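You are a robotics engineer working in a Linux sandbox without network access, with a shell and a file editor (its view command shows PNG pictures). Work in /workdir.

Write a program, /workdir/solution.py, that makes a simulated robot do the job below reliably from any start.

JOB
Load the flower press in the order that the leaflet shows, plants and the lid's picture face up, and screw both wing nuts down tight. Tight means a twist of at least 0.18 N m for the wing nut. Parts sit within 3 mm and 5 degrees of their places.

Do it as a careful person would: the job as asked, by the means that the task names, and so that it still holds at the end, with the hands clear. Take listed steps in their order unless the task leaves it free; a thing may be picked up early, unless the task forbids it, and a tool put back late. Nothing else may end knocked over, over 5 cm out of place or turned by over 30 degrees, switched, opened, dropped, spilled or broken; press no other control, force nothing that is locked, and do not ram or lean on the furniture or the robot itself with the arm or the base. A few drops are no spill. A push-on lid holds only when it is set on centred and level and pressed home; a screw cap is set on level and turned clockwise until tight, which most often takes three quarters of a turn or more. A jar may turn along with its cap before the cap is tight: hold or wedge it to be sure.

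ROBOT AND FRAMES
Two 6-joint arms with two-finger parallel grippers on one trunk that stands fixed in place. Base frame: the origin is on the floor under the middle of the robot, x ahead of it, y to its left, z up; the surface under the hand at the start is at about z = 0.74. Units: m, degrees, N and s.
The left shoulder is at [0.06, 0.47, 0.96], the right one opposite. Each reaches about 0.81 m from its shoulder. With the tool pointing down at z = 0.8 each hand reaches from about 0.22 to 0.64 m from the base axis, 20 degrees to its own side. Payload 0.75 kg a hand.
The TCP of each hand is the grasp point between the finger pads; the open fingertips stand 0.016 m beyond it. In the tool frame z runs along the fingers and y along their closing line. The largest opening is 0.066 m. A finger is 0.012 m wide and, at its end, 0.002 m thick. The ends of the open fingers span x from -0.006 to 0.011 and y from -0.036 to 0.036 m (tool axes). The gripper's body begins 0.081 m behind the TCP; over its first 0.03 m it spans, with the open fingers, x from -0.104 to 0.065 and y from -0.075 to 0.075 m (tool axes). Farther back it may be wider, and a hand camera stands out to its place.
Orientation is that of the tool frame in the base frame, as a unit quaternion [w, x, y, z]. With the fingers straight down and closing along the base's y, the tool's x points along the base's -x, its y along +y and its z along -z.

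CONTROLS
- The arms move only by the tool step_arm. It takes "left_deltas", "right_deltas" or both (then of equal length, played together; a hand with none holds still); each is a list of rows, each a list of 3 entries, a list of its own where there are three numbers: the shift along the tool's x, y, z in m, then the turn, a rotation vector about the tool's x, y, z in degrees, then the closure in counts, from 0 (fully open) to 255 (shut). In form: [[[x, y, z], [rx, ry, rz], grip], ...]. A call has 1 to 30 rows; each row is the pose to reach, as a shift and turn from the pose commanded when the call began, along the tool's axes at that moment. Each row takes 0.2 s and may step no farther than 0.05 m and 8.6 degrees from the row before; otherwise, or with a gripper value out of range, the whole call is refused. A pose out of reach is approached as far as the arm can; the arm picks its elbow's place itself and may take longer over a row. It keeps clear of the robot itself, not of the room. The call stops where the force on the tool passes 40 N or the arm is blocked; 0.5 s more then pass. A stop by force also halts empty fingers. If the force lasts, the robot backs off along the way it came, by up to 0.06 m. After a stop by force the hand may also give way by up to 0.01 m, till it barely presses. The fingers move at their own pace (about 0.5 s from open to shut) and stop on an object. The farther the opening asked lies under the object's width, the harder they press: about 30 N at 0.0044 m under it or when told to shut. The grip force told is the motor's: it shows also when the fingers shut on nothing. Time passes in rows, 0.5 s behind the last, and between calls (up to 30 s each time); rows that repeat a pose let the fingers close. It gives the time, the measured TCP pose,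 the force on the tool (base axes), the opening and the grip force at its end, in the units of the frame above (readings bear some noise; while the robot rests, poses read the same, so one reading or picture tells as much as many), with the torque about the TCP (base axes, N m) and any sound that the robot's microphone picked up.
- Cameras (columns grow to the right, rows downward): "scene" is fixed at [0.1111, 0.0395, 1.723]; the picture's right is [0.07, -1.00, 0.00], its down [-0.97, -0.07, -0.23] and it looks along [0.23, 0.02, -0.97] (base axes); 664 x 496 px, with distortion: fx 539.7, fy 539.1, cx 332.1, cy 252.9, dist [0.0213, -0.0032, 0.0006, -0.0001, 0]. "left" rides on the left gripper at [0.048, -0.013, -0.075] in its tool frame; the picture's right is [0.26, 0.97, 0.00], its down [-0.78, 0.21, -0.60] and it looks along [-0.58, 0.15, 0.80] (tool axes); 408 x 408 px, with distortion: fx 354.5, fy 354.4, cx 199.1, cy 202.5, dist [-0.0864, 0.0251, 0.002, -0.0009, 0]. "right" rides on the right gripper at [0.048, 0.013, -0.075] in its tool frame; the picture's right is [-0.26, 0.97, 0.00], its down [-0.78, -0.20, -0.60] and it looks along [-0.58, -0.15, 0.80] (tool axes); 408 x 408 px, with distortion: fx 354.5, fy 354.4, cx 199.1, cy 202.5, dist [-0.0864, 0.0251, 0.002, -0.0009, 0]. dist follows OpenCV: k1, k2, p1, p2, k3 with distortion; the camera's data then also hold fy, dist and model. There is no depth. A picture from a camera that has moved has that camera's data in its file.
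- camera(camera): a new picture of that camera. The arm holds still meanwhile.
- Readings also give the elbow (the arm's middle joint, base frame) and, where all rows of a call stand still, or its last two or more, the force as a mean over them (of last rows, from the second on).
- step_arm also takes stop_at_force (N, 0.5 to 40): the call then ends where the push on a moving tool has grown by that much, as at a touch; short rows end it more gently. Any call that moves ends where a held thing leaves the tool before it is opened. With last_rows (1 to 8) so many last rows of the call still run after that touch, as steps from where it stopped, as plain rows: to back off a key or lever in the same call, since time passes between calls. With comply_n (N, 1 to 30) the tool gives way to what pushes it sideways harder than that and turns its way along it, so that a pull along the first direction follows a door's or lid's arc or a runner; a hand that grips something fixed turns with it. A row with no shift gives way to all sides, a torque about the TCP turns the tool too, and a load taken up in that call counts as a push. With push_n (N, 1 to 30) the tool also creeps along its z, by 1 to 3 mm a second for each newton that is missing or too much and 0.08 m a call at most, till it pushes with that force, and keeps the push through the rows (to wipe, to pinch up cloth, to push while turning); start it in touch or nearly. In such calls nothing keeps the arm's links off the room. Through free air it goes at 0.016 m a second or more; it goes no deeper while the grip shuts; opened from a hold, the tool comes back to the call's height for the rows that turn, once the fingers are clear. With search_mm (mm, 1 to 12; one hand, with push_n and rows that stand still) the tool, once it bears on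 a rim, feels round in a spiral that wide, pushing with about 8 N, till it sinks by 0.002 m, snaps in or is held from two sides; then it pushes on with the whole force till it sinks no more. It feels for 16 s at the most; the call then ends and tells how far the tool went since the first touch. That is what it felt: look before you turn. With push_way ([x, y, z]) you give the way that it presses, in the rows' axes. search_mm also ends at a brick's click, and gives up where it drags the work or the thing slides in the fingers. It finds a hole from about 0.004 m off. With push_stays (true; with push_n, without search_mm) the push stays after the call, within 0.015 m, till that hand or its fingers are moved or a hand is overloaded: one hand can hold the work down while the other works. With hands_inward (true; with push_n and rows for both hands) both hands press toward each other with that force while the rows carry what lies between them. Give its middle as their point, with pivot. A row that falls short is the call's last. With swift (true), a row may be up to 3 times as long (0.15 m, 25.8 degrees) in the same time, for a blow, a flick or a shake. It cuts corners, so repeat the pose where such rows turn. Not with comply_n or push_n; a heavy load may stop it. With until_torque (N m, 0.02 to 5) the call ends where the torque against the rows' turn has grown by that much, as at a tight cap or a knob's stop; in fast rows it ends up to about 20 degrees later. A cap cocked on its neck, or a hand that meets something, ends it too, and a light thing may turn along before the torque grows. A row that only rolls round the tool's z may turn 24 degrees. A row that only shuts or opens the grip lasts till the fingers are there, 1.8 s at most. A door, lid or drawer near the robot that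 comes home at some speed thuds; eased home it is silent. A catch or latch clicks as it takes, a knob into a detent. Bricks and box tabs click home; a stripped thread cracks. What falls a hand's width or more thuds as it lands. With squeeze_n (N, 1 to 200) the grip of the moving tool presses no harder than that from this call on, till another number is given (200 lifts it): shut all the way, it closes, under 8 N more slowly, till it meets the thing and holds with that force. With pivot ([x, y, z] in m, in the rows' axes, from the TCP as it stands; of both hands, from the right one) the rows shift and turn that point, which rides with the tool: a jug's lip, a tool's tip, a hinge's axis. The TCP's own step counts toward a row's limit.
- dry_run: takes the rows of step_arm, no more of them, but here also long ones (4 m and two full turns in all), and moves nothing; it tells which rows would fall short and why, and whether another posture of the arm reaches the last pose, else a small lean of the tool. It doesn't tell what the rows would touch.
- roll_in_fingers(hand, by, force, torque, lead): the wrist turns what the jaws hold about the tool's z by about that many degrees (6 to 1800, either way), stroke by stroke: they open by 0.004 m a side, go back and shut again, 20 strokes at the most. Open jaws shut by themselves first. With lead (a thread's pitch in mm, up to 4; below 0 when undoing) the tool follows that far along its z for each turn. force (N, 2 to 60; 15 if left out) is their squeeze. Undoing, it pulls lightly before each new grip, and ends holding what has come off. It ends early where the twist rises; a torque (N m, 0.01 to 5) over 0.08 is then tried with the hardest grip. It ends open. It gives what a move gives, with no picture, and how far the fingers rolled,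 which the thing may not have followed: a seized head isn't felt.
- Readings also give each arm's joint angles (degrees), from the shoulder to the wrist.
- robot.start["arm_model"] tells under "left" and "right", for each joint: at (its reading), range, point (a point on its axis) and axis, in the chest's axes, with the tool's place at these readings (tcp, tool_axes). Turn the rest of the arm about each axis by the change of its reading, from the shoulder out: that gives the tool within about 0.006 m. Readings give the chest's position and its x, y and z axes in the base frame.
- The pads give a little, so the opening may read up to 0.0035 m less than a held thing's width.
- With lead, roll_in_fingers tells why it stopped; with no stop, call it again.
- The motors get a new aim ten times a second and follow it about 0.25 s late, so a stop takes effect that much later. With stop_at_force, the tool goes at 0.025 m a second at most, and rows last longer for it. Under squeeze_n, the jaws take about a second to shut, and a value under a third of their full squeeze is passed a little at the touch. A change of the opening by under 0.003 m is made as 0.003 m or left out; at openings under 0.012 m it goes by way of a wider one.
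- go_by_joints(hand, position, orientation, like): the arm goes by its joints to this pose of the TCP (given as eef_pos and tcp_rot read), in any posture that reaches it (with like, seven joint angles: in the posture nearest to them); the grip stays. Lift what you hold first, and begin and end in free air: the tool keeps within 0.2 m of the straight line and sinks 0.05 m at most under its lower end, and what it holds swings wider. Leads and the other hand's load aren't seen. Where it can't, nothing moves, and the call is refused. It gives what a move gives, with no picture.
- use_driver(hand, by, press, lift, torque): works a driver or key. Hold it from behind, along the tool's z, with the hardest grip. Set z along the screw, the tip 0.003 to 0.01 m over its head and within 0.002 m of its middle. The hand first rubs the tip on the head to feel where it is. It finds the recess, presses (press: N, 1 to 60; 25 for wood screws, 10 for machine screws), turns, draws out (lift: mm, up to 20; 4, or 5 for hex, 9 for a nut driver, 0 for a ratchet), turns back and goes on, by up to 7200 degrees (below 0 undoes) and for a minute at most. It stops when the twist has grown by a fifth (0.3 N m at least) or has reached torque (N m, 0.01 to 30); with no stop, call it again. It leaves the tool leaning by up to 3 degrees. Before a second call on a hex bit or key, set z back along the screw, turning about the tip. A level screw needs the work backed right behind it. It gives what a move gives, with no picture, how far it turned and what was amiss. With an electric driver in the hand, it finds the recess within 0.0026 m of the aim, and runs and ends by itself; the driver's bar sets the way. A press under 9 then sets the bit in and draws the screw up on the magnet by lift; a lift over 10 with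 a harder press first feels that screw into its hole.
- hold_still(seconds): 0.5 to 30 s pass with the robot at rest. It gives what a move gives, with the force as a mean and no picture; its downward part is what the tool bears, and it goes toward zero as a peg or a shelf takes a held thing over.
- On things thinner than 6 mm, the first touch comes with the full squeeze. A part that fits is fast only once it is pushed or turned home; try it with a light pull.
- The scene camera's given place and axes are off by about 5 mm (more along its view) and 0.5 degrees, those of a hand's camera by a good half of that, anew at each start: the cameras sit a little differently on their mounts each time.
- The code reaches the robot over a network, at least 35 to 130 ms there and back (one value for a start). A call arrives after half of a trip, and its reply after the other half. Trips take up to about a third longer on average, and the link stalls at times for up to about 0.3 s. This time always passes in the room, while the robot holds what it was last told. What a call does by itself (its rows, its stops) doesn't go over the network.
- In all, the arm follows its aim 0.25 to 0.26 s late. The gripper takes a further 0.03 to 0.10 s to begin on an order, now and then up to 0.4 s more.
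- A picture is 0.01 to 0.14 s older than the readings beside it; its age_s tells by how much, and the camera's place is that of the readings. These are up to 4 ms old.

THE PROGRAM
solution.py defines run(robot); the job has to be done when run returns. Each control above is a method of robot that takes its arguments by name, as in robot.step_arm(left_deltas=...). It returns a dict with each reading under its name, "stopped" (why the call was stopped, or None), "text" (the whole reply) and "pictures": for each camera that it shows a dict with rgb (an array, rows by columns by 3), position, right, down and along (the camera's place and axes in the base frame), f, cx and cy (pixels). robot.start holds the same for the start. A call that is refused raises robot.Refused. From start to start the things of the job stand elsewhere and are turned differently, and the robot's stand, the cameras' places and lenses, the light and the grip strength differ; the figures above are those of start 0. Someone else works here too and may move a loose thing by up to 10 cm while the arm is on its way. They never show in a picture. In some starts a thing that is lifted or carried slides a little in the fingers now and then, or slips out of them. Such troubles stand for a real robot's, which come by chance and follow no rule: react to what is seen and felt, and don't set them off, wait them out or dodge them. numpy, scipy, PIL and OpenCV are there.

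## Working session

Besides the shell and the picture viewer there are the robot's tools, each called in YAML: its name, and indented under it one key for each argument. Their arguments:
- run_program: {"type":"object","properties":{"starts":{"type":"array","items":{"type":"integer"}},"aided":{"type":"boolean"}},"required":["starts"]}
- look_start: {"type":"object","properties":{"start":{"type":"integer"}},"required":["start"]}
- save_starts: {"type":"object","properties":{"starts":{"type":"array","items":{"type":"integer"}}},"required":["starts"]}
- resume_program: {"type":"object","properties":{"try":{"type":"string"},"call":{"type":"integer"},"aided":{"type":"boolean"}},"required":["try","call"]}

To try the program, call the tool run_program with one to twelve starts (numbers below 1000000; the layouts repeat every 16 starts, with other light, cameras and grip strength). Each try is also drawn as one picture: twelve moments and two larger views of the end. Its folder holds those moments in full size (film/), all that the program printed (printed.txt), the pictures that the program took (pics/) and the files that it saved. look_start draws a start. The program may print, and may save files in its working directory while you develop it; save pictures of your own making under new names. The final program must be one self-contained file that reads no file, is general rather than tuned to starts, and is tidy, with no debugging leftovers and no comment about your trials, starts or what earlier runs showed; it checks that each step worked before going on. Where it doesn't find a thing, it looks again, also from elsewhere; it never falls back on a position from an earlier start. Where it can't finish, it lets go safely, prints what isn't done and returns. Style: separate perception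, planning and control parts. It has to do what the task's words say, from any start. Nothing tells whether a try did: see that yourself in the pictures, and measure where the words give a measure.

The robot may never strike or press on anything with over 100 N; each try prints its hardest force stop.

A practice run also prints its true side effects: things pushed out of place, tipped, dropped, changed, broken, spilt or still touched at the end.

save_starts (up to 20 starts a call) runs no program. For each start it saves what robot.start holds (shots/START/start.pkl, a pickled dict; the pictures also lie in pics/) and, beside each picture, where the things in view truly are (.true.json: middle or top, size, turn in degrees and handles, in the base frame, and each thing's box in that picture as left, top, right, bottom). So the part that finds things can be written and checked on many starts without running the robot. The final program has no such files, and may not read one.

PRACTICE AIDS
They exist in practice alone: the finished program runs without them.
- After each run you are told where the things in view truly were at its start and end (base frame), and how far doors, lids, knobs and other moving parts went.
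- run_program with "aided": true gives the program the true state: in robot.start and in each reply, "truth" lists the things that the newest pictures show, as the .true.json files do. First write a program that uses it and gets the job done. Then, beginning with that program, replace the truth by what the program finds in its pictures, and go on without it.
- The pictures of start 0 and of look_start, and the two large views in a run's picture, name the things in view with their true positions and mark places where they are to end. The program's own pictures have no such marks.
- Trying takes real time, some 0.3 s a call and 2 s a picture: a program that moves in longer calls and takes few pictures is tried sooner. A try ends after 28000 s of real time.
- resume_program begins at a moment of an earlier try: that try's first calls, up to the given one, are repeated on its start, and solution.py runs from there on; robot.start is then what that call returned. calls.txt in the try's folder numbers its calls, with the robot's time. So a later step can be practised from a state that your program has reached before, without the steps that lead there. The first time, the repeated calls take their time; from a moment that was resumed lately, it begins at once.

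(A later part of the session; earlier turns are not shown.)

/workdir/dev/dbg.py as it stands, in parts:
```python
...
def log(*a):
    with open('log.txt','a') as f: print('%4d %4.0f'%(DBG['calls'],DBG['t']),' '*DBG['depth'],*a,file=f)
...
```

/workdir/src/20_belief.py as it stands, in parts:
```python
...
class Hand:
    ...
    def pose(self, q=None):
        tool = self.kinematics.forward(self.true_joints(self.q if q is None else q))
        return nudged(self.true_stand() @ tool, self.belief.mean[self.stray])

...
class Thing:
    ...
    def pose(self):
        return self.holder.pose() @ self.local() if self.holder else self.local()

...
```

run_program:
  starts: [96,97,98,100,101,102,103,104,108,109,110,111]
  aided: true

```text
start 96: the program ran to its end; ended at 3091 s after 1380 calls; force stops 1, the hardest at 44 N; side effects: none; picture: runs/047_start96/film.png
truly, at the start (base frame, m): flower press base middle [0.455, 0.105, 0.769], turned -90.0 degrees; corrugated card middle [0.28, 0.22, 0.757], turned -89.0 degrees; pansy blotter middle [0.28, -0.01, 0.756], turned -91.0 degrees; corrugated card middle [0.368, 0.22, 0.757], turned -91.0 degrees; fern blotter middle [0.368, -0.01, 0.756], turned -89.0 degrees; corrugated card middle [0.54, 0.22, 0.757], turned -88.0 degrees; flower press lid middle [0.332, 0.013, 0.763], turned 58.0 degrees; wing nut middle [0.458, 0.309, 0.753], turned -91.0 degrees; wing nut middle [0.544, -0.11, 0.753], turned 91.0 degrees; flower press board middle [0.405, 0.105, 0.747], turned -90.0 degrees
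truly, at the end (base frame, m): flower press base middle [0.348, 0.118, 0.774], turned -152.0 degrees; corrugated card middle [0.347, 0.118, 0.776], turned -152.0 degrees; pansy blotter middle [0.347, 0.12, 0.768], turned -152.0 degrees; corrugated card middle [0.347, 0.12, 0.765], turned -153.0 degrees; fern blotter middle [0.347, 0.119, 0.773], turned -152.0 degrees; corrugated card middle [0.347, 0.119, 0.77], turned -152.0 degrees; flower press lid middle [0.349, 0.118, 0.784], turned 28.0 degrees; wing nut middle [0.417, 0.15, 0.8], turned 69.0 degrees; wing nut middle [0.283, 0.08, 0.8], turned 70.0 degrees
Trying again, as the nut is not where it was
Trying again, as the base is not where it was
While letting go: the left arm was stopped in row 10 (left hand): the force on the tool passed its limit at 44 N (the readings are from after the stop); the commanded pose is now the measured one
Trying again, as the left arm fell short of a pose
Trying again, as the left arm fell short of a pose
Trying again, as the left arm fell short of a pose
Trying again, as the left arm was stopped in row 22 (left hand): the arm was blocked (hand on something outside); the commanded pose is now the measured one
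Trying again, as the press is not to be seen
Trying again, as the press is not to be seen
Trying again, as the press is not to be seen
Trying again, as the press is not to be seen
Trying again, as the press is not to be seen
Not done: put the press back in its place; check that the wing nuts hold.
calls 1380 robot s 3091 real s 4369 cpu 432

start 97: the program ran to its end; ended at 2718 s after 1239 calls; force stops 0; side effects: none; picture: runs/047_start97/film.png
truly, at the start (base frame, m): flower press base middle [0.505, 0.155, 0.769], turned -90.0 degrees; corrugated card middle [0.33, 0.27, 0.757], turned -89.0 degrees; pansy blotter middle [0.33, 0.04, 0.756], turned -91.0 degrees; corrugated card middle [0.418, 0.27, 0.757], turned -91.0 degrees; fern blotter middle [0.418, 0.04, 0.756], turned -89.0 degrees; corrugated card middle [0.59, 0.27, 0.757], turned -89.0 degrees; flower press lid middle [0.59, 0.04, 0.761], turned -91.0 degrees; wing nut middle [0.429, 0.397, 0.747], turned -40.0 degrees; wing nut middle [0.495, 0.001, 0.753], turned -77.0 degrees; flower press board middle [0.455, 0.155, 0.747], turned -90.0 degrees
truly, at the end (base frame, m): flower press base middle [0.441, 0.176, 0.774], turned 130.0 degrees; corrugated card middle [0.44, 0.177, 0.77], turned 130.0 degrees; pansy blotter middle [0.44, 0.176, 0.767], turned 131.0 degrees; corrugated card middle [0.44, 0.176, 0.764], turned 131.0 degrees; fern blotter middle [0.441, 0.177, 0.773], turned 130.0 degrees; corrugated card middle [0.441, 0.177, 0.776], turned 130.0 degrees; flower press lid middle [0.444, 0.177, 0.784], turned 130.0 degrees; wing nut middle [0.493, 0.121, 0.8], turned -74.0 degrees; wing nut middle [0.395, 0.237, 0.8], turned -172.0 degrees
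Trying again, as a wing nut binds before it is down
Trying again, as the left arm was stopped in row 16 (left hand): the held thing left the tool; the commanded pose is now the measured one
Trying again, as the left arm was stopped in row 24 (left hand): the arm was blocked; the commanded pose is now the measured one
Trying again, as the press is not to be seen
Trying again, as the press is not to be seen
Trying again, as the press is not to be seen
Trying again, as the press is not to be seen
Trying again, as the press is not to be seen
Not done: put the press back in its place; check that the wing nuts hold.
calls 1239 robot s 2718 real s 4028 cpu 351

start 98: the program ran to its end; ended at 1467 s after 637 calls; force stops 1, the hardest at 51 N; side effects: none; picture: runs/047_start98/film.png
truly, at the start (base frame, m): flower press base middle [0.505, 0.055, 0.769], turned -90.0 degrees; corrugated card middle [0.33, 0.17, 0.757], turned -89.0 degrees; pansy blotter middle [0.33, -0.06, 0.756], turned -91.0 degrees; corrugated card middle [0.418, 0.17, 0.757], turned -91.0 degrees; fern blotter middle [0.418, -0.06, 0.756], turned -89.0 degrees; corrugated card middle [0.59, 0.17, 0.757], turned -89.0 degrees; flower press lid middle [0.59, -0.06, 0.761], turned -91.0 degrees; wing nut middle [0.421, 0.308, 0.747], turned 55.0 degrees; wing nut middle [0.478, -0.185, 0.747], turned -142.0 degrees; flower press board middle [0.455, 0.055, 0.747], turned -90.0 degrees; flower press leaflet middle [0.74, 0.055, 0.873], turned -90.0 degrees
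truly, at the end (base frame, m): flower press base middle [0.383, 0.189, 0.778], turned -125.0 degrees; corrugated card middle [0.383, 0.189, 0.775], turned -124.0 degrees; corrugated card middle [0.383, 0.189, 0.769], turned -124.0 degrees; fern blotter middle [0.383, 0.189, 0.778], turned -124.0 degrees; corrugated card middle [0.382, 0.19, 0.78], turned -125.0 degrees; flower press lid middle [0.383, 0.19, 0.788], turned -125.0 degrees; wing nut middle [0.427, 0.252, 0.81], turned 5.0 degrees; wing nut middle [0.353, 0.226, 0.759], turned 54.0 degrees
Trying again, as the lid is not where it was
Trying again, as the base is not where it was
While letting go: the left arm was stopped in row 10 (left hand): the force on the tool passed its limit at 51 N (the readings are from after the stop); the commanded pose is now the measured one
Trying again, as the press is not to be seen
Trying again, as the press is not to be seen
Trying again, as the press is not to be seen
Trying again, as the press is not to be seen
Trying again, as the press is not to be seen
Not done: tighten the left wing nut; tighten the right wing nut; put the press back in its place; check that the wing nuts hold.
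calls 637 robot s 1467 real s 1707 cpu 269

start 100: the program ran to its end; ended at 1725 s after 733 calls; force stops 0; side effects: none; picture: runs/047_start100/film.png
truly, at the start (base frame, m): flower press base middle [0.555, 0.055, 0.769], turned -90.0 degrees; corrugated card middle [0.38, 0.17, 0.757], turned -89.0 degrees; pansy blotter middle [0.38, -0.06, 0.756], turned -91.0 degrees; corrugated card middle [0.468, 0.17, 0.757], turned -91.0 degrees; fern blotter middle [0.468, -0.06, 0.756], turned -89.0 degrees; corrugated card middle [0.64, 0.17, 0.757], turned -88.0 degrees; flower press lid middle [0.429, -0.068, 0.763], turned 93.0 degrees; wing nut middle [0.563, 0.256, 0.753], turned 86.0 degrees; wing nut middle [0.537, -0.142, 0.753], turned 125.0 degrees; flower press board middle [0.505, 0.055, 0.747], turned -90.0 degrees
truly, at the end (base frame, m): flower press base middle [0.56, 0.045, 0.769], turned -89.0 degrees; corrugated card middle [0.561, 0.044, 0.766], turned -89.0 degrees; pansy blotter middle [0.56, 0.044, 0.763], turned -89.0 degrees; corrugated card middle [0.56, 0.044, 0.76], turned -89.0 degrees; fern blotter middle [0.56, 0.044, 0.769], turned -89.0 degrees; corrugated card middle [0.561, 0.044, 0.771], turned -90.0 degrees; flower press lid middle [0.559, 0.044, 0.779], turned 90.0 degrees; wing nut middle [0.422, 0.253, 0.756], turned -2.0 degrees; wing nut middle [0.432, 0.225, 0.753], turned -50.0 degrees
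Trying again, as the left arm was stopped in row 24 (left hand): the held thing left the tool; the commanded pose is now the measured one
Trying again, as a nut is not where it was
Trying again, as a nut is not where it was
Trying again, as a nut is not where it was
Trying again, as a nut is not where it was
Trying again, as a nut is not where it was
Not done: tighten the left wing nut; tighten the right wing nut; put the press back in its place; check that the wing nuts hold.
calls 733 robot s 1725 real s 1857 cpu 353

start 101: the program ran to its end; ended at 2225 s after 1049 calls; force stops 0; side effects: none; picture: runs/047_start101/film.png
truly, at the start (base frame, m): flower press base middle [0.455, 0.155, 0.769], turned -90.0 degrees; corrugated card middle [0.28, 0.27, 0.757], turned -89.0 degrees; pansy blotter middle [0.28, 0.04, 0.756], turned -91.0 degrees; corrugated card middle [0.368, 0.27, 0.757], turned -92.0 degrees; fern blotter middle [0.368, 0.039, 0.766], turned -89.0 degrees; corrugated card middle [0.54, 0.27, 0.757], turned -89.0 degrees; flower press lid middle [0.369, -0.03, 0.761], turned 93.0 degrees; wing nut middle [0.457, 0.373, 0.753], turned 48.0 degrees; wing nut middle [0.459, -0.091, 0.747], turned 128.0 degrees; flower press board middle [0.405, 0.155, 0.747], turned -90.0 degrees
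truly, at the end (base frame, m): flower press base middle [0.454, 0.157, 0.769], turned -90.0 degrees; corrugated card middle [0.454, 0.155, 0.772], turned -90.0 degrees; pansy blotter middle [0.454, 0.156, 0.763], turned -90.0 degrees; corrugated card middle [0.453, 0.156, 0.76], turned -90.0 degrees; fern blotter middle [0.454, 0.155, 0.769], turned -90.0 degrees; corrugated card middle [0.454, 0.156, 0.766], turned -90.0 degrees; flower press lid middle [0.454, 0.155, 0.78], turned 90.0 degrees; wing nut middle [0.455, 0.233, 0.796], turned -123.0 degrees; wing nut middle [0.454, 0.081, 0.796], turned 60.0 degrees; flower press board middle [0.403, 0.157, 0.747], turned -90.0 degrees
Trying again, as the press is not to be seen
The press is loaded and both wing nuts are tight.
calls 1049 robot s 2225 real s 3710 cpu 235

start 102: the program ran to its end; ended at 3212 s after 1418 calls; force stops 0; side effects: none; picture: runs/047_start102/film.png
truly, at the start (base frame, m): flower press base middle [0.505, 0.205, 0.769], turned -90.0 degrees; corrugated card middle [0.33, 0.32, 0.757], turned -89.0 degrees; pansy blotter middle [0.33, 0.09, 0.756], turned -91.0 degrees; corrugated card middle [0.418, 0.32, 0.757], turned -91.0 degrees; fern blotter middle [0.418, 0.09, 0.756], turned -89.0 degrees; corrugated card middle [0.59, 0.32, 0.757], turned -89.0 degrees; flower press lid middle [0.59, 0.09, 0.761], turned -91.0 degrees; wing nut middle [0.514, 0.338, 0.753], turned -130.0 degrees; wing nut middle [0.446, -0.043, 0.747], turned 105.0 degrees; flower press board middle [0.455, 0.205, 0.747], turned -90.0 degrees
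truly, at the end (base frame, m): flower press base middle [0.501, 0.208, 0.769], turned -90.0 degrees; corrugated card middle [0.5, 0.207, 0.766], turned -90.0 degrees; pansy blotter middle [0.5, 0.208, 0.763], turned -90.0 degrees; corrugated card middle [0.5, 0.208, 0.76], turned -90.0 degrees; fern blotter middle [0.5, 0.208, 0.769], turned -90.0 degrees; corrugated card middle [0.5, 0.207, 0.772], turned -90.0 degrees; flower press lid middle [0.5, 0.207, 0.78], turned 90.0 degrees; wing nut middle [0.501, 0.284, 0.796], turned -122.0 degrees; wing nut middle [0.501, 0.132, 0.796], turned 39.0 degrees; flower press board middle [0.45, 0.209, 0.747], turned -90.0 degrees
Trying again, as the left arm was stopped in row 8 (left hand): the held thing left the tool; the commanded pose is now the measured one
Trying again, as the left arm was stopped in row 11 (left hand): the held thing left the tool; the commanded pose is now the measured one
Trying again, as the left arm was stopped in row 7 (left hand): the held thing left the tool; the commanded pose is now the measured one
Trying again, as a wing nut has turned in the fingers
Trying again, as a wing nut binds before it is down
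The press is loaded and both wing nuts are tight.
calls 1418 robot s 3212 real s 4735 cpu 517

start 103: the program ran to its end; ended at 2006 s after 957 calls; force stops 0; side effects: none; picture: runs/047_start103/film.png
truly, at the start (base frame, m): flower press base middle [0.505, 0.105, 0.769], turned -90.0 degrees; corrugated card middle [0.33, 0.22, 0.757], turned -89.0 degrees; pansy blotter middle [0.33, -0.01, 0.756], turned -91.0 degrees; corrugated card middle [0.418, 0.22, 0.757], turned -91.0 degrees; fern blotter middle [0.418, -0.01, 0.756], turned -89.0 degrees; corrugated card middle [0.59, 0.22, 0.757], turned -88.0 degrees; flower press lid middle [0.368, -0.004, 0.763], turned 123.0 degrees; wing nut middle [0.5, 0.261, 0.753], turned 49.0 degrees; wing nut middle [0.512, -0.145, 0.747], turned -98.0 degrees; flower press board middle [0.455, 0.105, 0.747], turned -90.0 degrees
truly, at the end (base frame, m): flower press base middle [0.501, 0.11, 0.769], turned -89.0 degrees; corrugated card middle [0.5, 0.109, 0.766], turned -89.0 degrees; pansy blotter middle [0.5, 0.109, 0.763], turned -89.0 degrees; corrugated card middle [0.5, 0.109, 0.76], turned -89.0 degrees; fern blotter middle [0.5, 0.109, 0.769], turned -89.0 degrees; corrugated card middle [0.5, 0.109, 0.772], turned -89.0 degrees; flower press lid middle [0.501, 0.109, 0.78], turned 90.0 degrees; wing nut middle [0.5, 0.186, 0.796], turned -117.0 degrees; wing nut middle [0.503, 0.034, 0.796], turned -139.0 degrees
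The press is loaded and both wing nuts are tight.
calls 957 robot s 2006 real s 3499 cpu 209

start 104: the program ran to its end; ended at 2984 s after 1314 calls; force stops 1, the hardest at 45 N; side effects: none; picture: runs/047_start104/film.png
truly, at the start (base frame, m): flower press base middle [0.501, 0.112, 0.769], turned -90.0 degrees; corrugated card middle [0.327, 0.229, 0.757], turned -89.0 degrees; pansy blotter middle [0.325, -0.002, 0.765], turned -91.0 degrees; corrugated card middle [0.415, 0.228, 0.757], turned -92.0 degrees; fern blotter middle [0.414, -0.003, 0.765], turned -89.0 degrees; corrugated card middle [0.587, 0.227, 0.757], turned -89.0 degrees; flower press lid middle [0.372, -0.108, 0.756], turned 29.0 degrees; wing nut middle [0.473, 0.252, 0.753], turned 78.0 degrees; wing nut middle [0.509, -0.127, 0.747], turned -146.0 degrees; flower press board middle [0.451, 0.113, 0.747], turned -90.0 degrees
truly, at the end (base frame, m): flower press base middle [0.541, 0.111, 0.776], turned -106.0 degrees; corrugated card middle [0.541, 0.111, 0.772], turned -106.0 degrees; pansy blotter middle [0.542, 0.111, 0.769], turned -106.0 degrees; corrugated card middle [0.542, 0.112, 0.766], turned -106.0 degrees; fern blotter middle [0.541, 0.111, 0.775], turned -106.0 degrees; corrugated card middle [0.54, 0.11, 0.778], turned -106.0 degrees; flower press lid middle [0.539, 0.11, 0.786], turned 75.0 degrees; wing nut middle [0.558, 0.184, 0.805], turned 54.0 degrees; wing nut middle [0.518, 0.037, 0.8], turned 52.0 degrees
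Trying again, as the pansy is not where it was
Trying again, as no free way for the right arm
Trying again, as the left arm cannot reach
Trying again, as a wing nut binds before it is down
Trying again, as the left arm was stopped in row 8 (left hand): the force on the tool passed its limit at 45 N (the readings are from after the stop); the commanded pose is now the measured one
Trying again, as the press is not to be seen
Trying again, as the press is not to be seen
Trying again, as the press is not to be seen
Trying again, as the press is not to be seen
Not done: tighten the right wing nut; check that the wing nuts hold.
calls 1314 robot s 2984 real s 4341 cpu 403

start 108: the program ran to its end; ended at 2345 s after 1058 calls; force stops 0; side effects: none; picture: runs/047_start108/film.png
truly, at the start (base frame, m): flower press base middle [0.5, 0.074, 0.769], turned -90.0 degrees; corrugated card middle [0.325, 0.189, 0.757], turned -89.0 degrees; pansy blotter middle [0.325, -0.041, 0.756], turned -91.0 degrees; corrugated card middle [0.413, 0.189, 0.757], turned -91.0 degrees; fern blotter middle [0.413, -0.041, 0.756], turned -89.0 degrees; corrugated card middle [0.585, 0.19, 0.757], turned -88.0 degrees; flower press lid middle [0.404, -0.075, 0.763], turned 1.0 degrees; wing nut middle [0.528, 0.207, 0.753], turned -89.0 degrees; wing nut middle [0.529, -0.127, 0.753], turned 102.0 degrees; flower press board middle [0.45, 0.074, 0.747], turned -90.0 degrees
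truly, at the end (base frame, m): flower press base middle [0.492, 0.081, 0.769], turned -90.0 degrees; corrugated card middle [0.491, 0.08, 0.772], turned -90.0 degrees; pansy blotter middle [0.491, 0.08, 0.763], turned -89.0 degrees; corrugated card middle [0.492, 0.08, 0.76], turned -89.0 degrees; fern blotter middle [0.491, 0.08, 0.769], turned -90.0 degrees; corrugated card middle [0.491, 0.08, 0.766], turned -90.0 degrees; flower press lid middle [0.492, 0.08, 0.78], turned -91.0 degrees; wing nut middle [0.493, 0.005, 0.796], turned -143.0 degrees; wing nut middle [0.492, 0.157, 0.796], turned -120.0 degrees
Trying again, as the left arm was stopped in row 5 (left hand): the held thing left the tool; the commanded pose is now the measured one
Trying again, as a wing nut binds before it is down
The press is loaded and both wing nuts are tight.
calls 1058 robot s 2345 real s 3828 cpu 286

start 109: the program ran to its end; ended at 1488 s after 584 calls; force stops 6, the hardest at 44 N; side effects: none; picture: runs/047_start109/film.png
truly, at the start (base frame, m): flower press base middle [0.505, 0.055, 0.769], turned -90.0 degrees; corrugated card middle [0.33, 0.17, 0.757], turned -89.0 degrees; pansy blotter middle [0.33, -0.062, 0.767], turned -91.0 degrees; corrugated card middle [0.418, 0.17, 0.757], turned -92.0 degrees; fern blotter middle [0.418, -0.06, 0.767], turned -89.0 degrees; corrugated card middle [0.59, 0.17, 0.757], turned -89.0 degrees; flower press lid middle [0.373, -0.149, 0.758], turned -168.0 degrees; wing nut middle [0.451, 0.318, 0.747], turned 171.0 degrees; wing nut middle [0.557, -0.21, 0.747], turned -164.0 degrees; flower press board middle [0.455, 0.055, 0.747], turned -90.0 degrees
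truly, at the end (base frame, m): flower press base middle [0.506, 0.05, 0.769], turned -91.0 degrees; corrugated card middle [0.374, 0.136, 0.748], turned -91.0 degrees; pansy blotter middle [0.507, 0.049, 0.763], turned -91.0 degrees; corrugated card middle [0.507, 0.049, 0.76], turned -91.0 degrees; fern blotter middle [0.506, 0.049, 0.769], turned -91.0 degrees; corrugated card middle [0.507, 0.049, 0.766], turned -91.0 degrees; flower press lid middle [0.394, -0.235, 0.746], turned 180.0 degrees; wing nut middle [0.451, 0.318, 0.747], turned 171.0 degrees; wing nut middle [0.557, -0.21, 0.747], turned -164.0 degrees
Trying again, as the left arm was stopped in row 9 (left hand): the held thing left the tool; the commanded pose is now the measured one
Trying again, as the left arm was stopped in row 4 (left hand): the force on the tool passed its limit at 42 N (the readings are from after the stop); the commanded pose is now the measured one
Trying again, as the left arm was stopped in row 5 (left hand): the force on the tool passed its limit at 44 N (the readings are from after the stop); the commanded pose is now the measured one
Trying again, as the left arm was stopped in row 4 (left hand): the force on the tool passed its limit at 42 N (the readings are from after the stop); the commanded pose is now the measured one
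Trying again, as the left arm was stopped in row 5 (left hand): the force on the tool passed its limit at 44 N (the readings are from after the stop); the commanded pose is now the measured one
Trying again, as the left arm was stopped in row 5 (left hand): the force on the tool passed its limit at 40 N (the readings are from after the stop); the commanded pose is now the measured one
Trying again, as the left arm was stopped in row 5 (left hand): the force on the tool passed its limit at 41 N (the readings are from after the stop); the commanded pose is now the measured one
Not done: put on the card; put on the lid; tighten the left wing nut; tighten the right wing nut; put the press back in its place; check that the wing nuts hold.
calls 584 robot s 1488 real s 1760 cpu 384

start 110: the program ran to its end; ended at 2009 s after 932 calls; force stops 0; side effects: none; picture: runs/047_start110/film.png
truly, at the start (base frame, m): flower press base middle [0.455, 0.205, 0.769], turned -90.0 degrees; corrugated card middle [0.28, 0.32, 0.757], turned -89.0 degrees; pansy blotter middle [0.28, 0.09, 0.756], turned -91.0 degrees; corrugated card middle [0.368, 0.32, 0.757], turned -91.0 degrees; fern blotter middle [0.368, 0.09, 0.756], turned -89.0 degrees; corrugated card middle [0.54, 0.32, 0.757], turned -89.0 degrees; flower press lid middle [0.451, -0.005, 0.752], turned 65.0 degrees; wing nut middle [0.461, 0.443, 0.752], turned 122.0 degrees; wing nut middle [0.344, -0.022, 0.753], turned -168.0 degrees; flower press board middle [0.405, 0.205, 0.747], turned -90.0 degrees; flower press leaflet middle [0.69, 0.205, 0.873], turned -90.0 degrees
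truly, at the end (base frame, m): flower press base middle [0.463, 0.212, 0.769], turned -90.0 degrees; corrugated card middle [0.462, 0.211, 0.772], turned -91.0 degrees; pansy blotter middle [0.462, 0.211, 0.763], turned -91.0 degrees; corrugated card middle [0.462, 0.211, 0.766], turned -91.0 degrees; fern blotter middle [0.462, 0.211, 0.769], turned -91.0 degrees; corrugated card middle [0.462, 0.211, 0.76], turned -91.0 degrees; flower press lid middle [0.462, 0.211, 0.78], turned 89.0 degrees; wing nut middle [0.464, 0.288, 0.796], turned -113.0 degrees; wing nut middle [0.463, 0.136, 0.796], turned -136.0 degrees; flower press board middle [0.399, 0.213, 0.747], turned -91.0 degrees
Trying again, as the left hand does not hold what it should
The press is loaded and both wing nuts are tight.
calls 932 robot s 2009 real s 3297 cpu 203

start 111: the program ran to its end; ended at 1673 s after 683 calls; force stops 0; side effects: none; picture: runs/047_start111/film.png
truly, at the start (base frame, m): flower press base middle [0.555, 0.205, 0.769], turned -90.0 degrees; corrugated card middle [0.38, 0.32, 0.757], turned -89.0 degrees; pansy blotter middle [0.38, 0.09, 0.756], turned -91.0 degrees; corrugated card middle [0.468, 0.32, 0.757], turned -91.0 degrees; fern blotter middle [0.468, 0.09, 0.756], turned -89.0 degrees; corrugated card middle [0.64, 0.32, 0.757], turned -88.0 degrees; flower press lid middle [0.418, 0.103, 0.763], turned 179.0 degrees; wing nut middle [0.483, 0.45, 0.747], turned -69.0 degrees; wing nut middle [0.58, -0.034, 0.748], turned -161.0 degrees; flower press board middle [0.505, 0.205, 0.747], turned -90.0 degrees; flower press leaflet middle [0.79, 0.205, 0.873], turned -90.0 degrees
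truly, at the end (base frame, m): flower press base middle [0.567, 0.201, 0.769], turned -89.0 degrees; corrugated card middle [0.568, 0.2, 0.766], turned -89.0 degrees; pansy blotter middle [0.568, 0.2, 0.763], turned -89.0 degrees; corrugated card middle [0.568, 0.2, 0.76], turned -89.0 degrees; fern blotter middle [0.568, 0.2, 0.769], turned -89.0 degrees; corrugated card middle [0.568, 0.2, 0.771], turned -89.0 degrees; flower press lid middle [0.568, 0.2, 0.779], turned 91.0 degrees; wing nut middle [0.38, 0.204, 0.756], turned 100.0 degrees; wing nut middle [0.58, -0.034, 0.748], turned -161.0 degrees
Trying again, as no free way for the right arm
Trying again, as a wing nut is out of reach
Trying again, as a wing nut is out of reach
Trying again, as a wing nut is out of reach
Trying again, as a wing nut is out of reach
Trying again, as a wing nut is out of reach
Trying again, as a wing nut is out of reach
Not done: tighten the left wing nut; tighten the right wing nut; put the press back in its place; check that the wing nuts hold.
calls 683 robot s 1673 real s 1802 cpu 339
```

```bash
cd /workdir; cat dev/lg.sh; cat > dev/st.sh <<'E'
#!/bin/bash
# st.sh run from to : compact log
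awk -v a=$2 -v b=$3 '$1>=a && $1<=b' /workdir/runs/$1/log.txt | grep -v "pic \|aim\|miss\|_SEARCH\|  bear" | sed -e 's/ \+/ /g' -e 's/| board.*//' -e 's/; the commanded pose.*//' | cut -c1-${4:-170}
E
chmod +x dev/st.sh; for s in 96 97 104; do echo == $s; grep "SCREW_DOWN\|SLIDE\|CHECK\|START_NUT\|PRINT\|TIGHTEN" runs/047_start$s/log.txt | sed 's/ \+/ /g' | cut -c1-75 | tr '\n' ';' | cut -c1-1700; echo; done
```

```text
#!/bin/bash
# lg.sh TRY FROM TO [all]
if [ -n "$4" ]; then P="XXXX"; else P=" pic \|  aim \|STROKE\|-> False$\| twist "; fi
grep -v "$P" /workdir/runs/$1/log.txt | awk -v a=$2 -v b=$3 '$1>=a && $1<=b' | cut -c1-${W:-165}
== 96
 437 942 START_NUT nut@[241 91 746] t0 0 left; 473 1030 SCREW_DOWN 0 left 0.0016; 592 1300 SLIDE_PRESS [-20. -30. 0.]; 613 1334 START_NUT nut@[360 300 746] t0 1 left; 618 1344 PRINT Trying again, as the nut is not where it was; 686 1516 START_NUT nut@[238 92 746] t0 1 left; 732 1590 PRINT Trying again, as the base is not where it was; 736 1607 PRINT While letting go: the left arm was stopped in row 10 (left ; 775 1724 SCREW_DOWN 0 left -inf; 855 1884 TIGHTEN ; 871 1905 SCREW_DOWN 1 left -inf;1044 2267 PRINT Trying again, as the left arm fell short of a pose;1079 2371 SCREW_DOWN 1 left -inf;1102 2415 PRINT Trying again, as the left arm fell short of a pose;1135 2511 SCREW_DOWN 1 left -inf;1157 2553 PRINT Trying again, as the left arm fell short of a pose;1193 2654 SCREW_DOWN 1 left -inf;1209 2679 TIGHTEN ;1225 2701 SLIDE_PRESS [0. 0. 0.];1237 2725 PRINT Trying again, as the left arm was stopped in row 22 (left h;1265 2797 PRINT Trying again, as the press is not to be seen;1292 2865 PRINT Trying again, as the press is not to be seen;1319 2934 PRINT Trying again, as the press is not to be seen;1345 3002 PRINT Trying again, as the press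 is not to be seen;1372 3074 PRINT Trying again, as the press is not to be seen;1380 3091 PRINT Not done: put the press back in its place; check that the w;1380 3091 PRINT calls 1380 robot s 3091 real s 4369 cpu 432;

== 97
 427 912 START_NUT nut@[330 163 746] t0 0 left; 464 998 SCREW_DOWN 0 left 0.0016; 574 1241 START_NUT nut@[375 80 746] t0 1 left; 625 1337 SCREW_DOWN 1 left 0.0016; 714 1535 SCREW_DOWN 0 left -inf; 797 1708 TIGHTEN ; 813 1730 SCREW_DOWN 1 left -inf; 909 1934 TIGHTEN ; 928 1959 SLIDE_PRESS [0. 0. 0.]; 951 2002 CHECK_NUTS; 963 2030 PRINT Trying again, as a wing nut binds before it is down;1013 2164 PRINT Trying again, as the left arm was stopped in row 16 (left h;1050 2274 SCREW_DOWN 1 left -inf;1066 2297 TIGHTEN ;1085 2322 SLIDE_PRESS [0. 0. 0.];1096 2342 PRINT Trying again, as the left arm was stopped in row 24 (left h;1123 2417 PRINT Trying again, as the press is not to be seen;1150 2488 PRINT Trying again, as the press is not to be seen;1177 2556 PRINT Trying again, as the press is not to be seen;1204 2626 PRINT Trying again, as the press is not to be seen;1231 2701 PRINT Trying again, as the press is not to be seen;1239 2718 PRINT Not done: put the press back in its place; check that the w;1239 2718 PRINT calls 1239 robot s 2718 real s 4028 cpu 351;

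== 104
 81 200 PRINT Trying again, as the pansy is not where it was; 130 335 PRINT Trying again, as no free way for the right arm; 418 993 PRINT Trying again, as the left arm cannot reach; 529 1278 START_NUT nut@[300 107 746] t0 0 left; 567 1362 SCREW_DOWN 0 left 0.0016; 682 1636 SLIDE_PRESS [-40. -30. 0.]; 707 1675 START_NUT nut@[363 108 746] t0 1 left; 745 1760 SCREW_DOWN 1 left 0.0016; 804 1891 SCREW_DOWN 0 left -inf; 877 2034 TIGHTEN ; 895 2059 SCREW_DOWN 1 left -inf;1043 2373 TIGHTEN ;1060 2397 SLIDE_PRESS [0. 0. 0.];1083 2440 SLIDE_PRESS [0. 0. 0.];1107 2473 SLIDE_PRESS [0. 0. 0.];1128 2501 CHECK_NUTS;1138 2521 PRINT Trying again, as a wing nut binds before it is down;1192 2669 PRINT Trying again, as the left arm was stopped in row 8 (left ha;1223 2749 PRINT Trying again, as the press is not to be seen;1250 2821 PRINT Trying again, as the press is not to be seen;1278 2893 PRINT Trying again, as the press is not to be seen;1306 2967 PRINT Trying again, as the press is not to be seen;1314 2984 PRINT Not done: tighten the right wing nut; check that the wing n;1314 2984 PRINT calls 1314 robot s 2984 real s 4341 cpu 403;
```

```bash
cd /workdir; wc -l src/*; cat src/90_job.py
```

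```text
   214 src/00_head.py
   293 src/10_shapes.py
   369 src/20_belief.py
   202 src/30_find.py
   326 src/40_scene.py
   138 src/50_plan.py
   113 src/55_plan_plates.py
   233 src/57_plan_nuts.py
   226 src/70_control.py
   230 src/80_skills.py
   295 src/90_job.py
  2639 total


# ======================================================================================================
# The job
# ======================================================================================================

PITCH = 0.001
SNUG = 0.15  # the twist beyond that of free running, in N m, at which a nut has come down
TIGHT = 0.20  # and that which it is seen to bear at least; the job asks for 0.18
HOLD_DOWN, HOLD_FAST = 12, 24  # the push on the lid, in N, that keeps the press from turning along at these twists
TIP_DRAG = 0.007  # the twist that the fingertips take on the lid, for each N of that push
LAST_WIND = -90 * DEG  # where a stroke ends
AWKWARD = 4.5  # the cost of a grip from which on a hand-over by way of a lay-by is considered
PATIENCE = 6  # so many mishaps in a row are borne


class Job(Worker):
    """Loads the press and closes it, one checked step at a time."""

    def __init__(self, robot):
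        super().__init__(robot)
        self.examined, self.checked, self.idle_twists = set(), False, [0.05]

    def left_to_do(self):
        """What is not done yet, in the leaflet's order."""
        scene = self.scene
        steps = ["put on the %s" % kind for kind in LEAFLET_ORDER[len(scene.stack):]]
        steps += ["tighten the %s wing nut" % SIDES[bolt] for bolt in (0, 1) if not self.is_tight(bolt)]
        steps += ["put the press back in its place"] * bool(scene.board and not self.press_at(np.eye(4)))
        return steps + ["check that the wing nuts hold"] * (not self.checked)

    def is_tight(self, bolt):
        return bool(self.scene.tight) and self.scene.nut_on(bolt) in self.scene.tight

    def press_at(self, place):
        off = inverse(self.scene.kit() @ place) @ self.scene.base.pose()
        return np.linalg.norm(off[:2, 3]) < 1.6 * MM and abs(heading(off)) < 1.5 * DEG

    def work(self):
        """Go on until all is done. After a mishap: let go, look around afresh, and carry on from there."""
        mishaps = []
        while mishaps[-PATIENCE:] != [self.left_to_do()] * PATIENCE:
            try:
                self.examined.clear()
                self.survey(scatter=0.04 * bool(mishaps))
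                for _ in range(40):
                    if not self.left_to_do():
                        return
                    self.step()
                raise Trouble("the work does not get on")
            except Trouble as trouble:
                print("Trying again, as", trouble)
                mishaps.append(self.left_to_do())
                self.recover()

    def step(self):
        if len(self.scene.stack) < len(LEAFLET_ORDER):
            self.step_plates()
        elif len(self.scene.tight) < 2:
            self.step_nuts()
        elif not self.press_at(np.eye(4)):
            self.slide_press(np.eye(4))
        else:
            self.check_nuts()

    # ---------------------------------------------------------------------------------------------- plates

    def step_plates(self):
        """Load the next plate, or clear the way for it, or move it to where it is easier to load from."""
        scene, kind = self.scene, LEAFLET_ORDER[len(self.scene.stack)]
        on_press = intruders(scene, BASE, scene.top().pose())
        if on_press and on_press[-1].kind == kind and scene.seat(on_press[-1]):
            return None
        plates = [plate for plate in on_press or scene.loose(kind) if plate.kind == kind]
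        free = [plate for plate in plates if not intruders(scene, plate.shape, plate.pose())]
        grips = {plate: plan_load(scene, plate) for plate in free}
        costs = {plate: grip.cost if grip else UNLOADABLE for plate, grip in grips.items()}
        plate = min(free, key=costs.get, default=None)
        if plate and costs[plate] > AWKWARD and self.put_aside(plate, costs[plate]):
            return self.survey()
        if plate and grips[plate]:
            return self.load(grips[plate], plate)
        in_the_way = [thing for plate in plates for thing in intruders(scene, plate.shape, plate.pose(), 0.015)]
        askew = [plate for plate in scene.loose(*PLATES) if not on_rest(scene, plate)]
        for thing in on_press + in_the_way + sorted(askew, key=lambda plate: -plate.pose()[2, 3]):
            if self.put_aside(thing):
                return self.survey()
        raise Trouble("the %s is %s" % (kind, "out of reach" if plates else "not to be seen"))

    def put_aside(self, thing, limit=np.inf):
        """Move a thing to a free place. Tells whether there is a way to do so that costs less than a limit."""
        if thing.kind == "nut":
            self.examine(thing)
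            return self.move_nut(thing, SIDES[0])
        grip = None if intruders(self.scene, thing.shape, thing.pose()) else plan_put_aside(self.scene, thing)
        if not grip or grip.cost >= limit:
            return False
        self.take(thing, grip)
        self.set_down(thing, grip)
        return True

    def load(self, grip, plate):
        """Thread a plate onto the bolts and leave it on the stack."""
        scene, arm, cameras = self.scene, self.arms[grip.side], [OTHER[grip.side], grip.side]
        seat, fall = inverse(scene.base.pose()) @ grip.goal, BOLT_Z - BASE_Z - scene.stack_height()
        self.take(plate, grip)
        offsets = self.thread(plate, grip, raised(seat, fall), HOLES, 0.004,
                              lambda at: at[:, 2].max() < -1.2 * MM and np.abs(at[:, :2]).max() < 2.2 * MM)
        room_for_fingers = max(-apply(grip.tool, FINGERTIP)[2] - plate.shape.thickness + 0.003, 0.002)
        arm.slide(min(room_for_fingers - fall - offsets[:, 2].mean(), 0) * UP, 0.003)
        self.let_go(grip)
        plate.put(scene.base.pose() @ seat, SEATED, scene.base)
        arm.rise()
        self.watch(cameras, {plate: STILL, scene.base: NUDGE})
        if not scene.seat(plate):
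            raise Trouble("the %s does not lie flat on the stack" % plate.kind)

    # ------------------------------------------------------------------------------------------------ nuts

    def step_nuts(self):
        """Stand the loose nuts up; then put them on, one by one; then tighten them."""
        scene, side = self.scene, turning_side(self.scene)
        for nut in scene.loose("nut"):
            if nut not in self.examined:
                self.examined.add(nut)
                return self.examine(nut)
        bare = [bolt for bolt in (0, 1) if not scene.nut_on(bolt)]
        if len(scene.loose("nut")) < len(bare):
            raise Trouble("a wing nut is not to be seen")
        for nut in scene.loose("nut"):
            if not plan_nut_pick(scene, nut, side):
                if not self.move_nut(nut, side):
                    raise Trouble("a wing nut is out of reach")
                return None
        bolts = bare or [bolt for bolt in (0, 1) if not self.is_tight(bolt)]
        bolt = min(bolts, key=self.strayed)
        if self.strayed(bolt):
            return self.slide_press(plan_turning_place(scene, bolt))
        if bolt in bare:
            self.start_nut(scene.loose("nut")[0], bolt, side)
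        return self.screw_down(bolt, side, 1.6 * MM if bolt in bare else -np.inf)

    def strayed(self, bolt):
        """Whether the press stands badly for work on a bolt."""
        scene = self.scene
        now, planned = scene.base.pose(), scene.kit() @ plan_turning_place(scene, bolt)
        return out_of_bounds(scene, bolt, now) > max(out_of_bounds(scene, bolt, planned) + 0.008, 0.003)

    def move_nut(self, nut, turner):
        """One pick and place toward having a nut upright for the hand that is to turn it. Tells if there is one."""
        grip = plan_nut_move(self.scene, nut, turner)
        if grip:
            self.take(nut, grip)
            room = Room(self.scene, grip.side, other_arm=False)
            goals = upright_goals(room, turner, 28) if slant(grip.goal) < 45 * DEG else [(0, grip.goal)]
            goals = [(cost + fall / MM, raised(goal, fall)) for cost, goal in goals for fall in (0, 1.5 * MM, 4 * MM)]
            grip = next(set_downs(room, [Grip(grip.side, inverse(nut.local()), None, grip.width)], goals), None)
            if not grip:
                raise Trouble("a wing nut has turned in the fingers")
            self.set_down(nut, grip)
            self.examined.discard(nut)
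        return bool(grip)

    def start_nut(self, nut, bolt, side):
        """Put a nut on its bolt, and turn it under a light push until the thread has taken."""
        scene, arm, grip = self.scene, self.arms[side], plan_nut_pick(self.scene, nut, side)
        self.take(nut, grip)
        self.thread(nut, grip, plan_nut_start(scene, nut, bolt, side), np.zeros((1, 3)), 0.0025,
                    lambda at: np.linalg.norm(at[0, :2]) < 2 * MM)
        self.park(OTHER[side])
        arm.swing(raised(turned(arm.hand.pose(), arm.wind() - LAST_WIND), -PITCH / 2), 4 * DEG, sink=0.004)
        self.check_hold(grip)
        pose = nut.pose()
        self.let_go(grip)
        scene.drag_press(nut, bolt, pose)

    def grip_hub(self, nut, bolt, side):
        """Set the fingertips on the lid, with the wrist wound back, and shut them on the hub of a nut."""
        arm, grip = self.arms[side], plan_wound_grip(self.scene, nut, side)
        if np.linalg.norm(apply(arm.hand.pose(), FINGERTIP) - nut.pose()[:3, 3]) > 0.015:
            self.reach_for(nut, grip)
        else:
            arm.swing(nut.pose() @ grip.tool, 7 * DEG)
            self.scene.follow_nut(nut, bolt, self.rig.view(side))
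            error = twist_to(nut.pose() @ grip.tool, arm.hand.pose())
            if np.linalg.norm(error[:2]) > 1.5 * MM or abs(error[5]) > 6 * DEG:
                arm.settle(nut.pose() @ grip.tool, 1.5 * MM)
        arm.set_gap(grip.width + 0.006)
        arm.press_down(HOLD_DOWN)
        self.clasp(grip, SQUEEZE["hardest"])
        return grip

    def screw_down(self, bolt, side, play):
        """Turn a nut down stroke by stroke, until it is tight or has only some play left under it."""
        scene, arm, nut = self.scene, self.arms[side], self.scene.nut_on(bolt)
        for _ in range(18):
            grip = self.grip_hub(nut, bolt, side)
            wind, tight = arm.wind(), self.stroke(arm)
            self.check_hold(grip)
            pose = arm.hand.pose() @ inverse(grip.tool)
            pose[2, 3] = nut.pose()[2, 3] - PITCH * (wind - arm.wind()) / (2 * np.pi)
            scene.drag_press(nut, bolt, pose)
            self.let_go(grip, 0.006)
            arm.move(raised(arm.hand.pose(), 0.005), 0.003)
            arm.set_gap(WINGS_WIDTH + 0.016)
            if tight or scene.play_under(nut) < play:
                break
        else:
            raise Trouble("the nut does not get tight")
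        arm.rise()
        arm.set_gap(OPEN_GAP)
        self.review_press(side)
        scene.mount(nut, bolt, pose)
        scene.tight += [nut] * tight

    def stroke(self, arm):
        """Turn the held nut as far as the wrist goes. Tells whether it has got tight."""
        while self.run_down(arm):
            if self.tighten(arm):
                return True
        return False

    def resistance(self, arm):
        """The twist that the held nut bears: what is read, less the drag of the wrist and of the fingertips."""
        return arm.twist() - TIP_DRAG * arm.push() - np.median(self.idle_twists)

    def run_down(self, arm):
        """Turn the held nut up to the end of a stroke. Tells whether it has resisted before that."""
        try:
            while self.resistance(arm) < SNUG:
                if arm.wind() < LAST_WIND + 4 * DEG:
                    self.idle_twists.append(arm.twist() - TIP_DRAG * arm.push())
                    return False
                arm.bear_on(HOLD_DOWN, min(arm.wind() - LAST_WIND, 65 * DEG), until_torque=SNUG)
        except Stopped:
            pass
        return True

    def tighten(self, arm):
        """Turn the held nut by small steps, pushing ever harder. Tells whether it has got tight or runs on freely."""
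        arm.press_down(HOLD_FAST)
        twists = [0.0]
        while min(twists[-2:]) < TIGHT and (len(twists) < 5 or max(twists[-2:]) > SNUG / 2):
            if len(twists) > 12:
                raise Trouble("the press turns along with the nut")
            arm.bear_on(HOLD_FAST + 0.6 * len(twists), np.clip(4 * (1.3 - twists[-1] / TIGHT), 0.5, 4) * DEG)
            twists.append(self.resistance(arm))
        arm.play([arm.slack()])
        return min(twists[-2:]) >= TIGHT

    def check_nuts(self):
        """Look whether both nuts are down on the lid, and still stand as they were tightened."""
        scene = self.scene
        for nut in list(scene.tight):
            was = heading(nut.local())
            scene.tight.remove(nut)
            self.examine(nut)
            if nut.holder is not scene.base or scene.play_under(nut) > 3 * MM:
                raise Trouble("a wing nut binds before it is down")
            if abs(wrapped(heading(nut.local()) - was, np.pi)) < 18 * DEG:
                scene.tight.append(nut)
        self.checked = len(scene.tight) == 2

    def slide_press(self, place):
        """Take the press by its lid and slide it toward a place in the kit's frame, straightening it first."""
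        scene, lid = self.scene, self.scene.stack[-1]
        grip = plan_slide(scene, scene.kit() @ place)
        if not grip:
            raise Trouble("the press is out of reach")
        arm = self.arms[grip.side]
        self.reach_for(lid, grip)
        self.clasp(grip, SQUEEZE["lid"])
        x, y = apply(inverse(scene.kit()), scene.base.pose()[:3, 3])[:2]
        straight, end = scene.kit() @ shift(x, np.clip(y, -LANE, LANE)), grip.goal @ inverse(lid.local())
        tool = inverse(scene.base.pose()) @ arm.hand.pose()
        for pose in (straight, end):
            arm.move(raised(pose @ tool, MM), 0.005)
            scene.move_press(arm.hand.pose() @ inverse(tool), 3)
        arm.settle(end @ tool, 0.8 * MM)
        scene.move_press(arm.hand.pose() @ inverse(tool), 2)
        self.let_go(grip)
        arm.rise()
        self.review_press(grip.side)


def run(robot):
    job = Job(robot)
    job.work()
    for side in SIDES:
        try:
            job.park(side)
        except Trouble as trouble:
            print("While clearing the hands:", trouble)
    left = job.left_to_do()
    print("Not done: %s." % "; ".join(left) if left else "The press is loaded and both wing nuts are tight.")
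```

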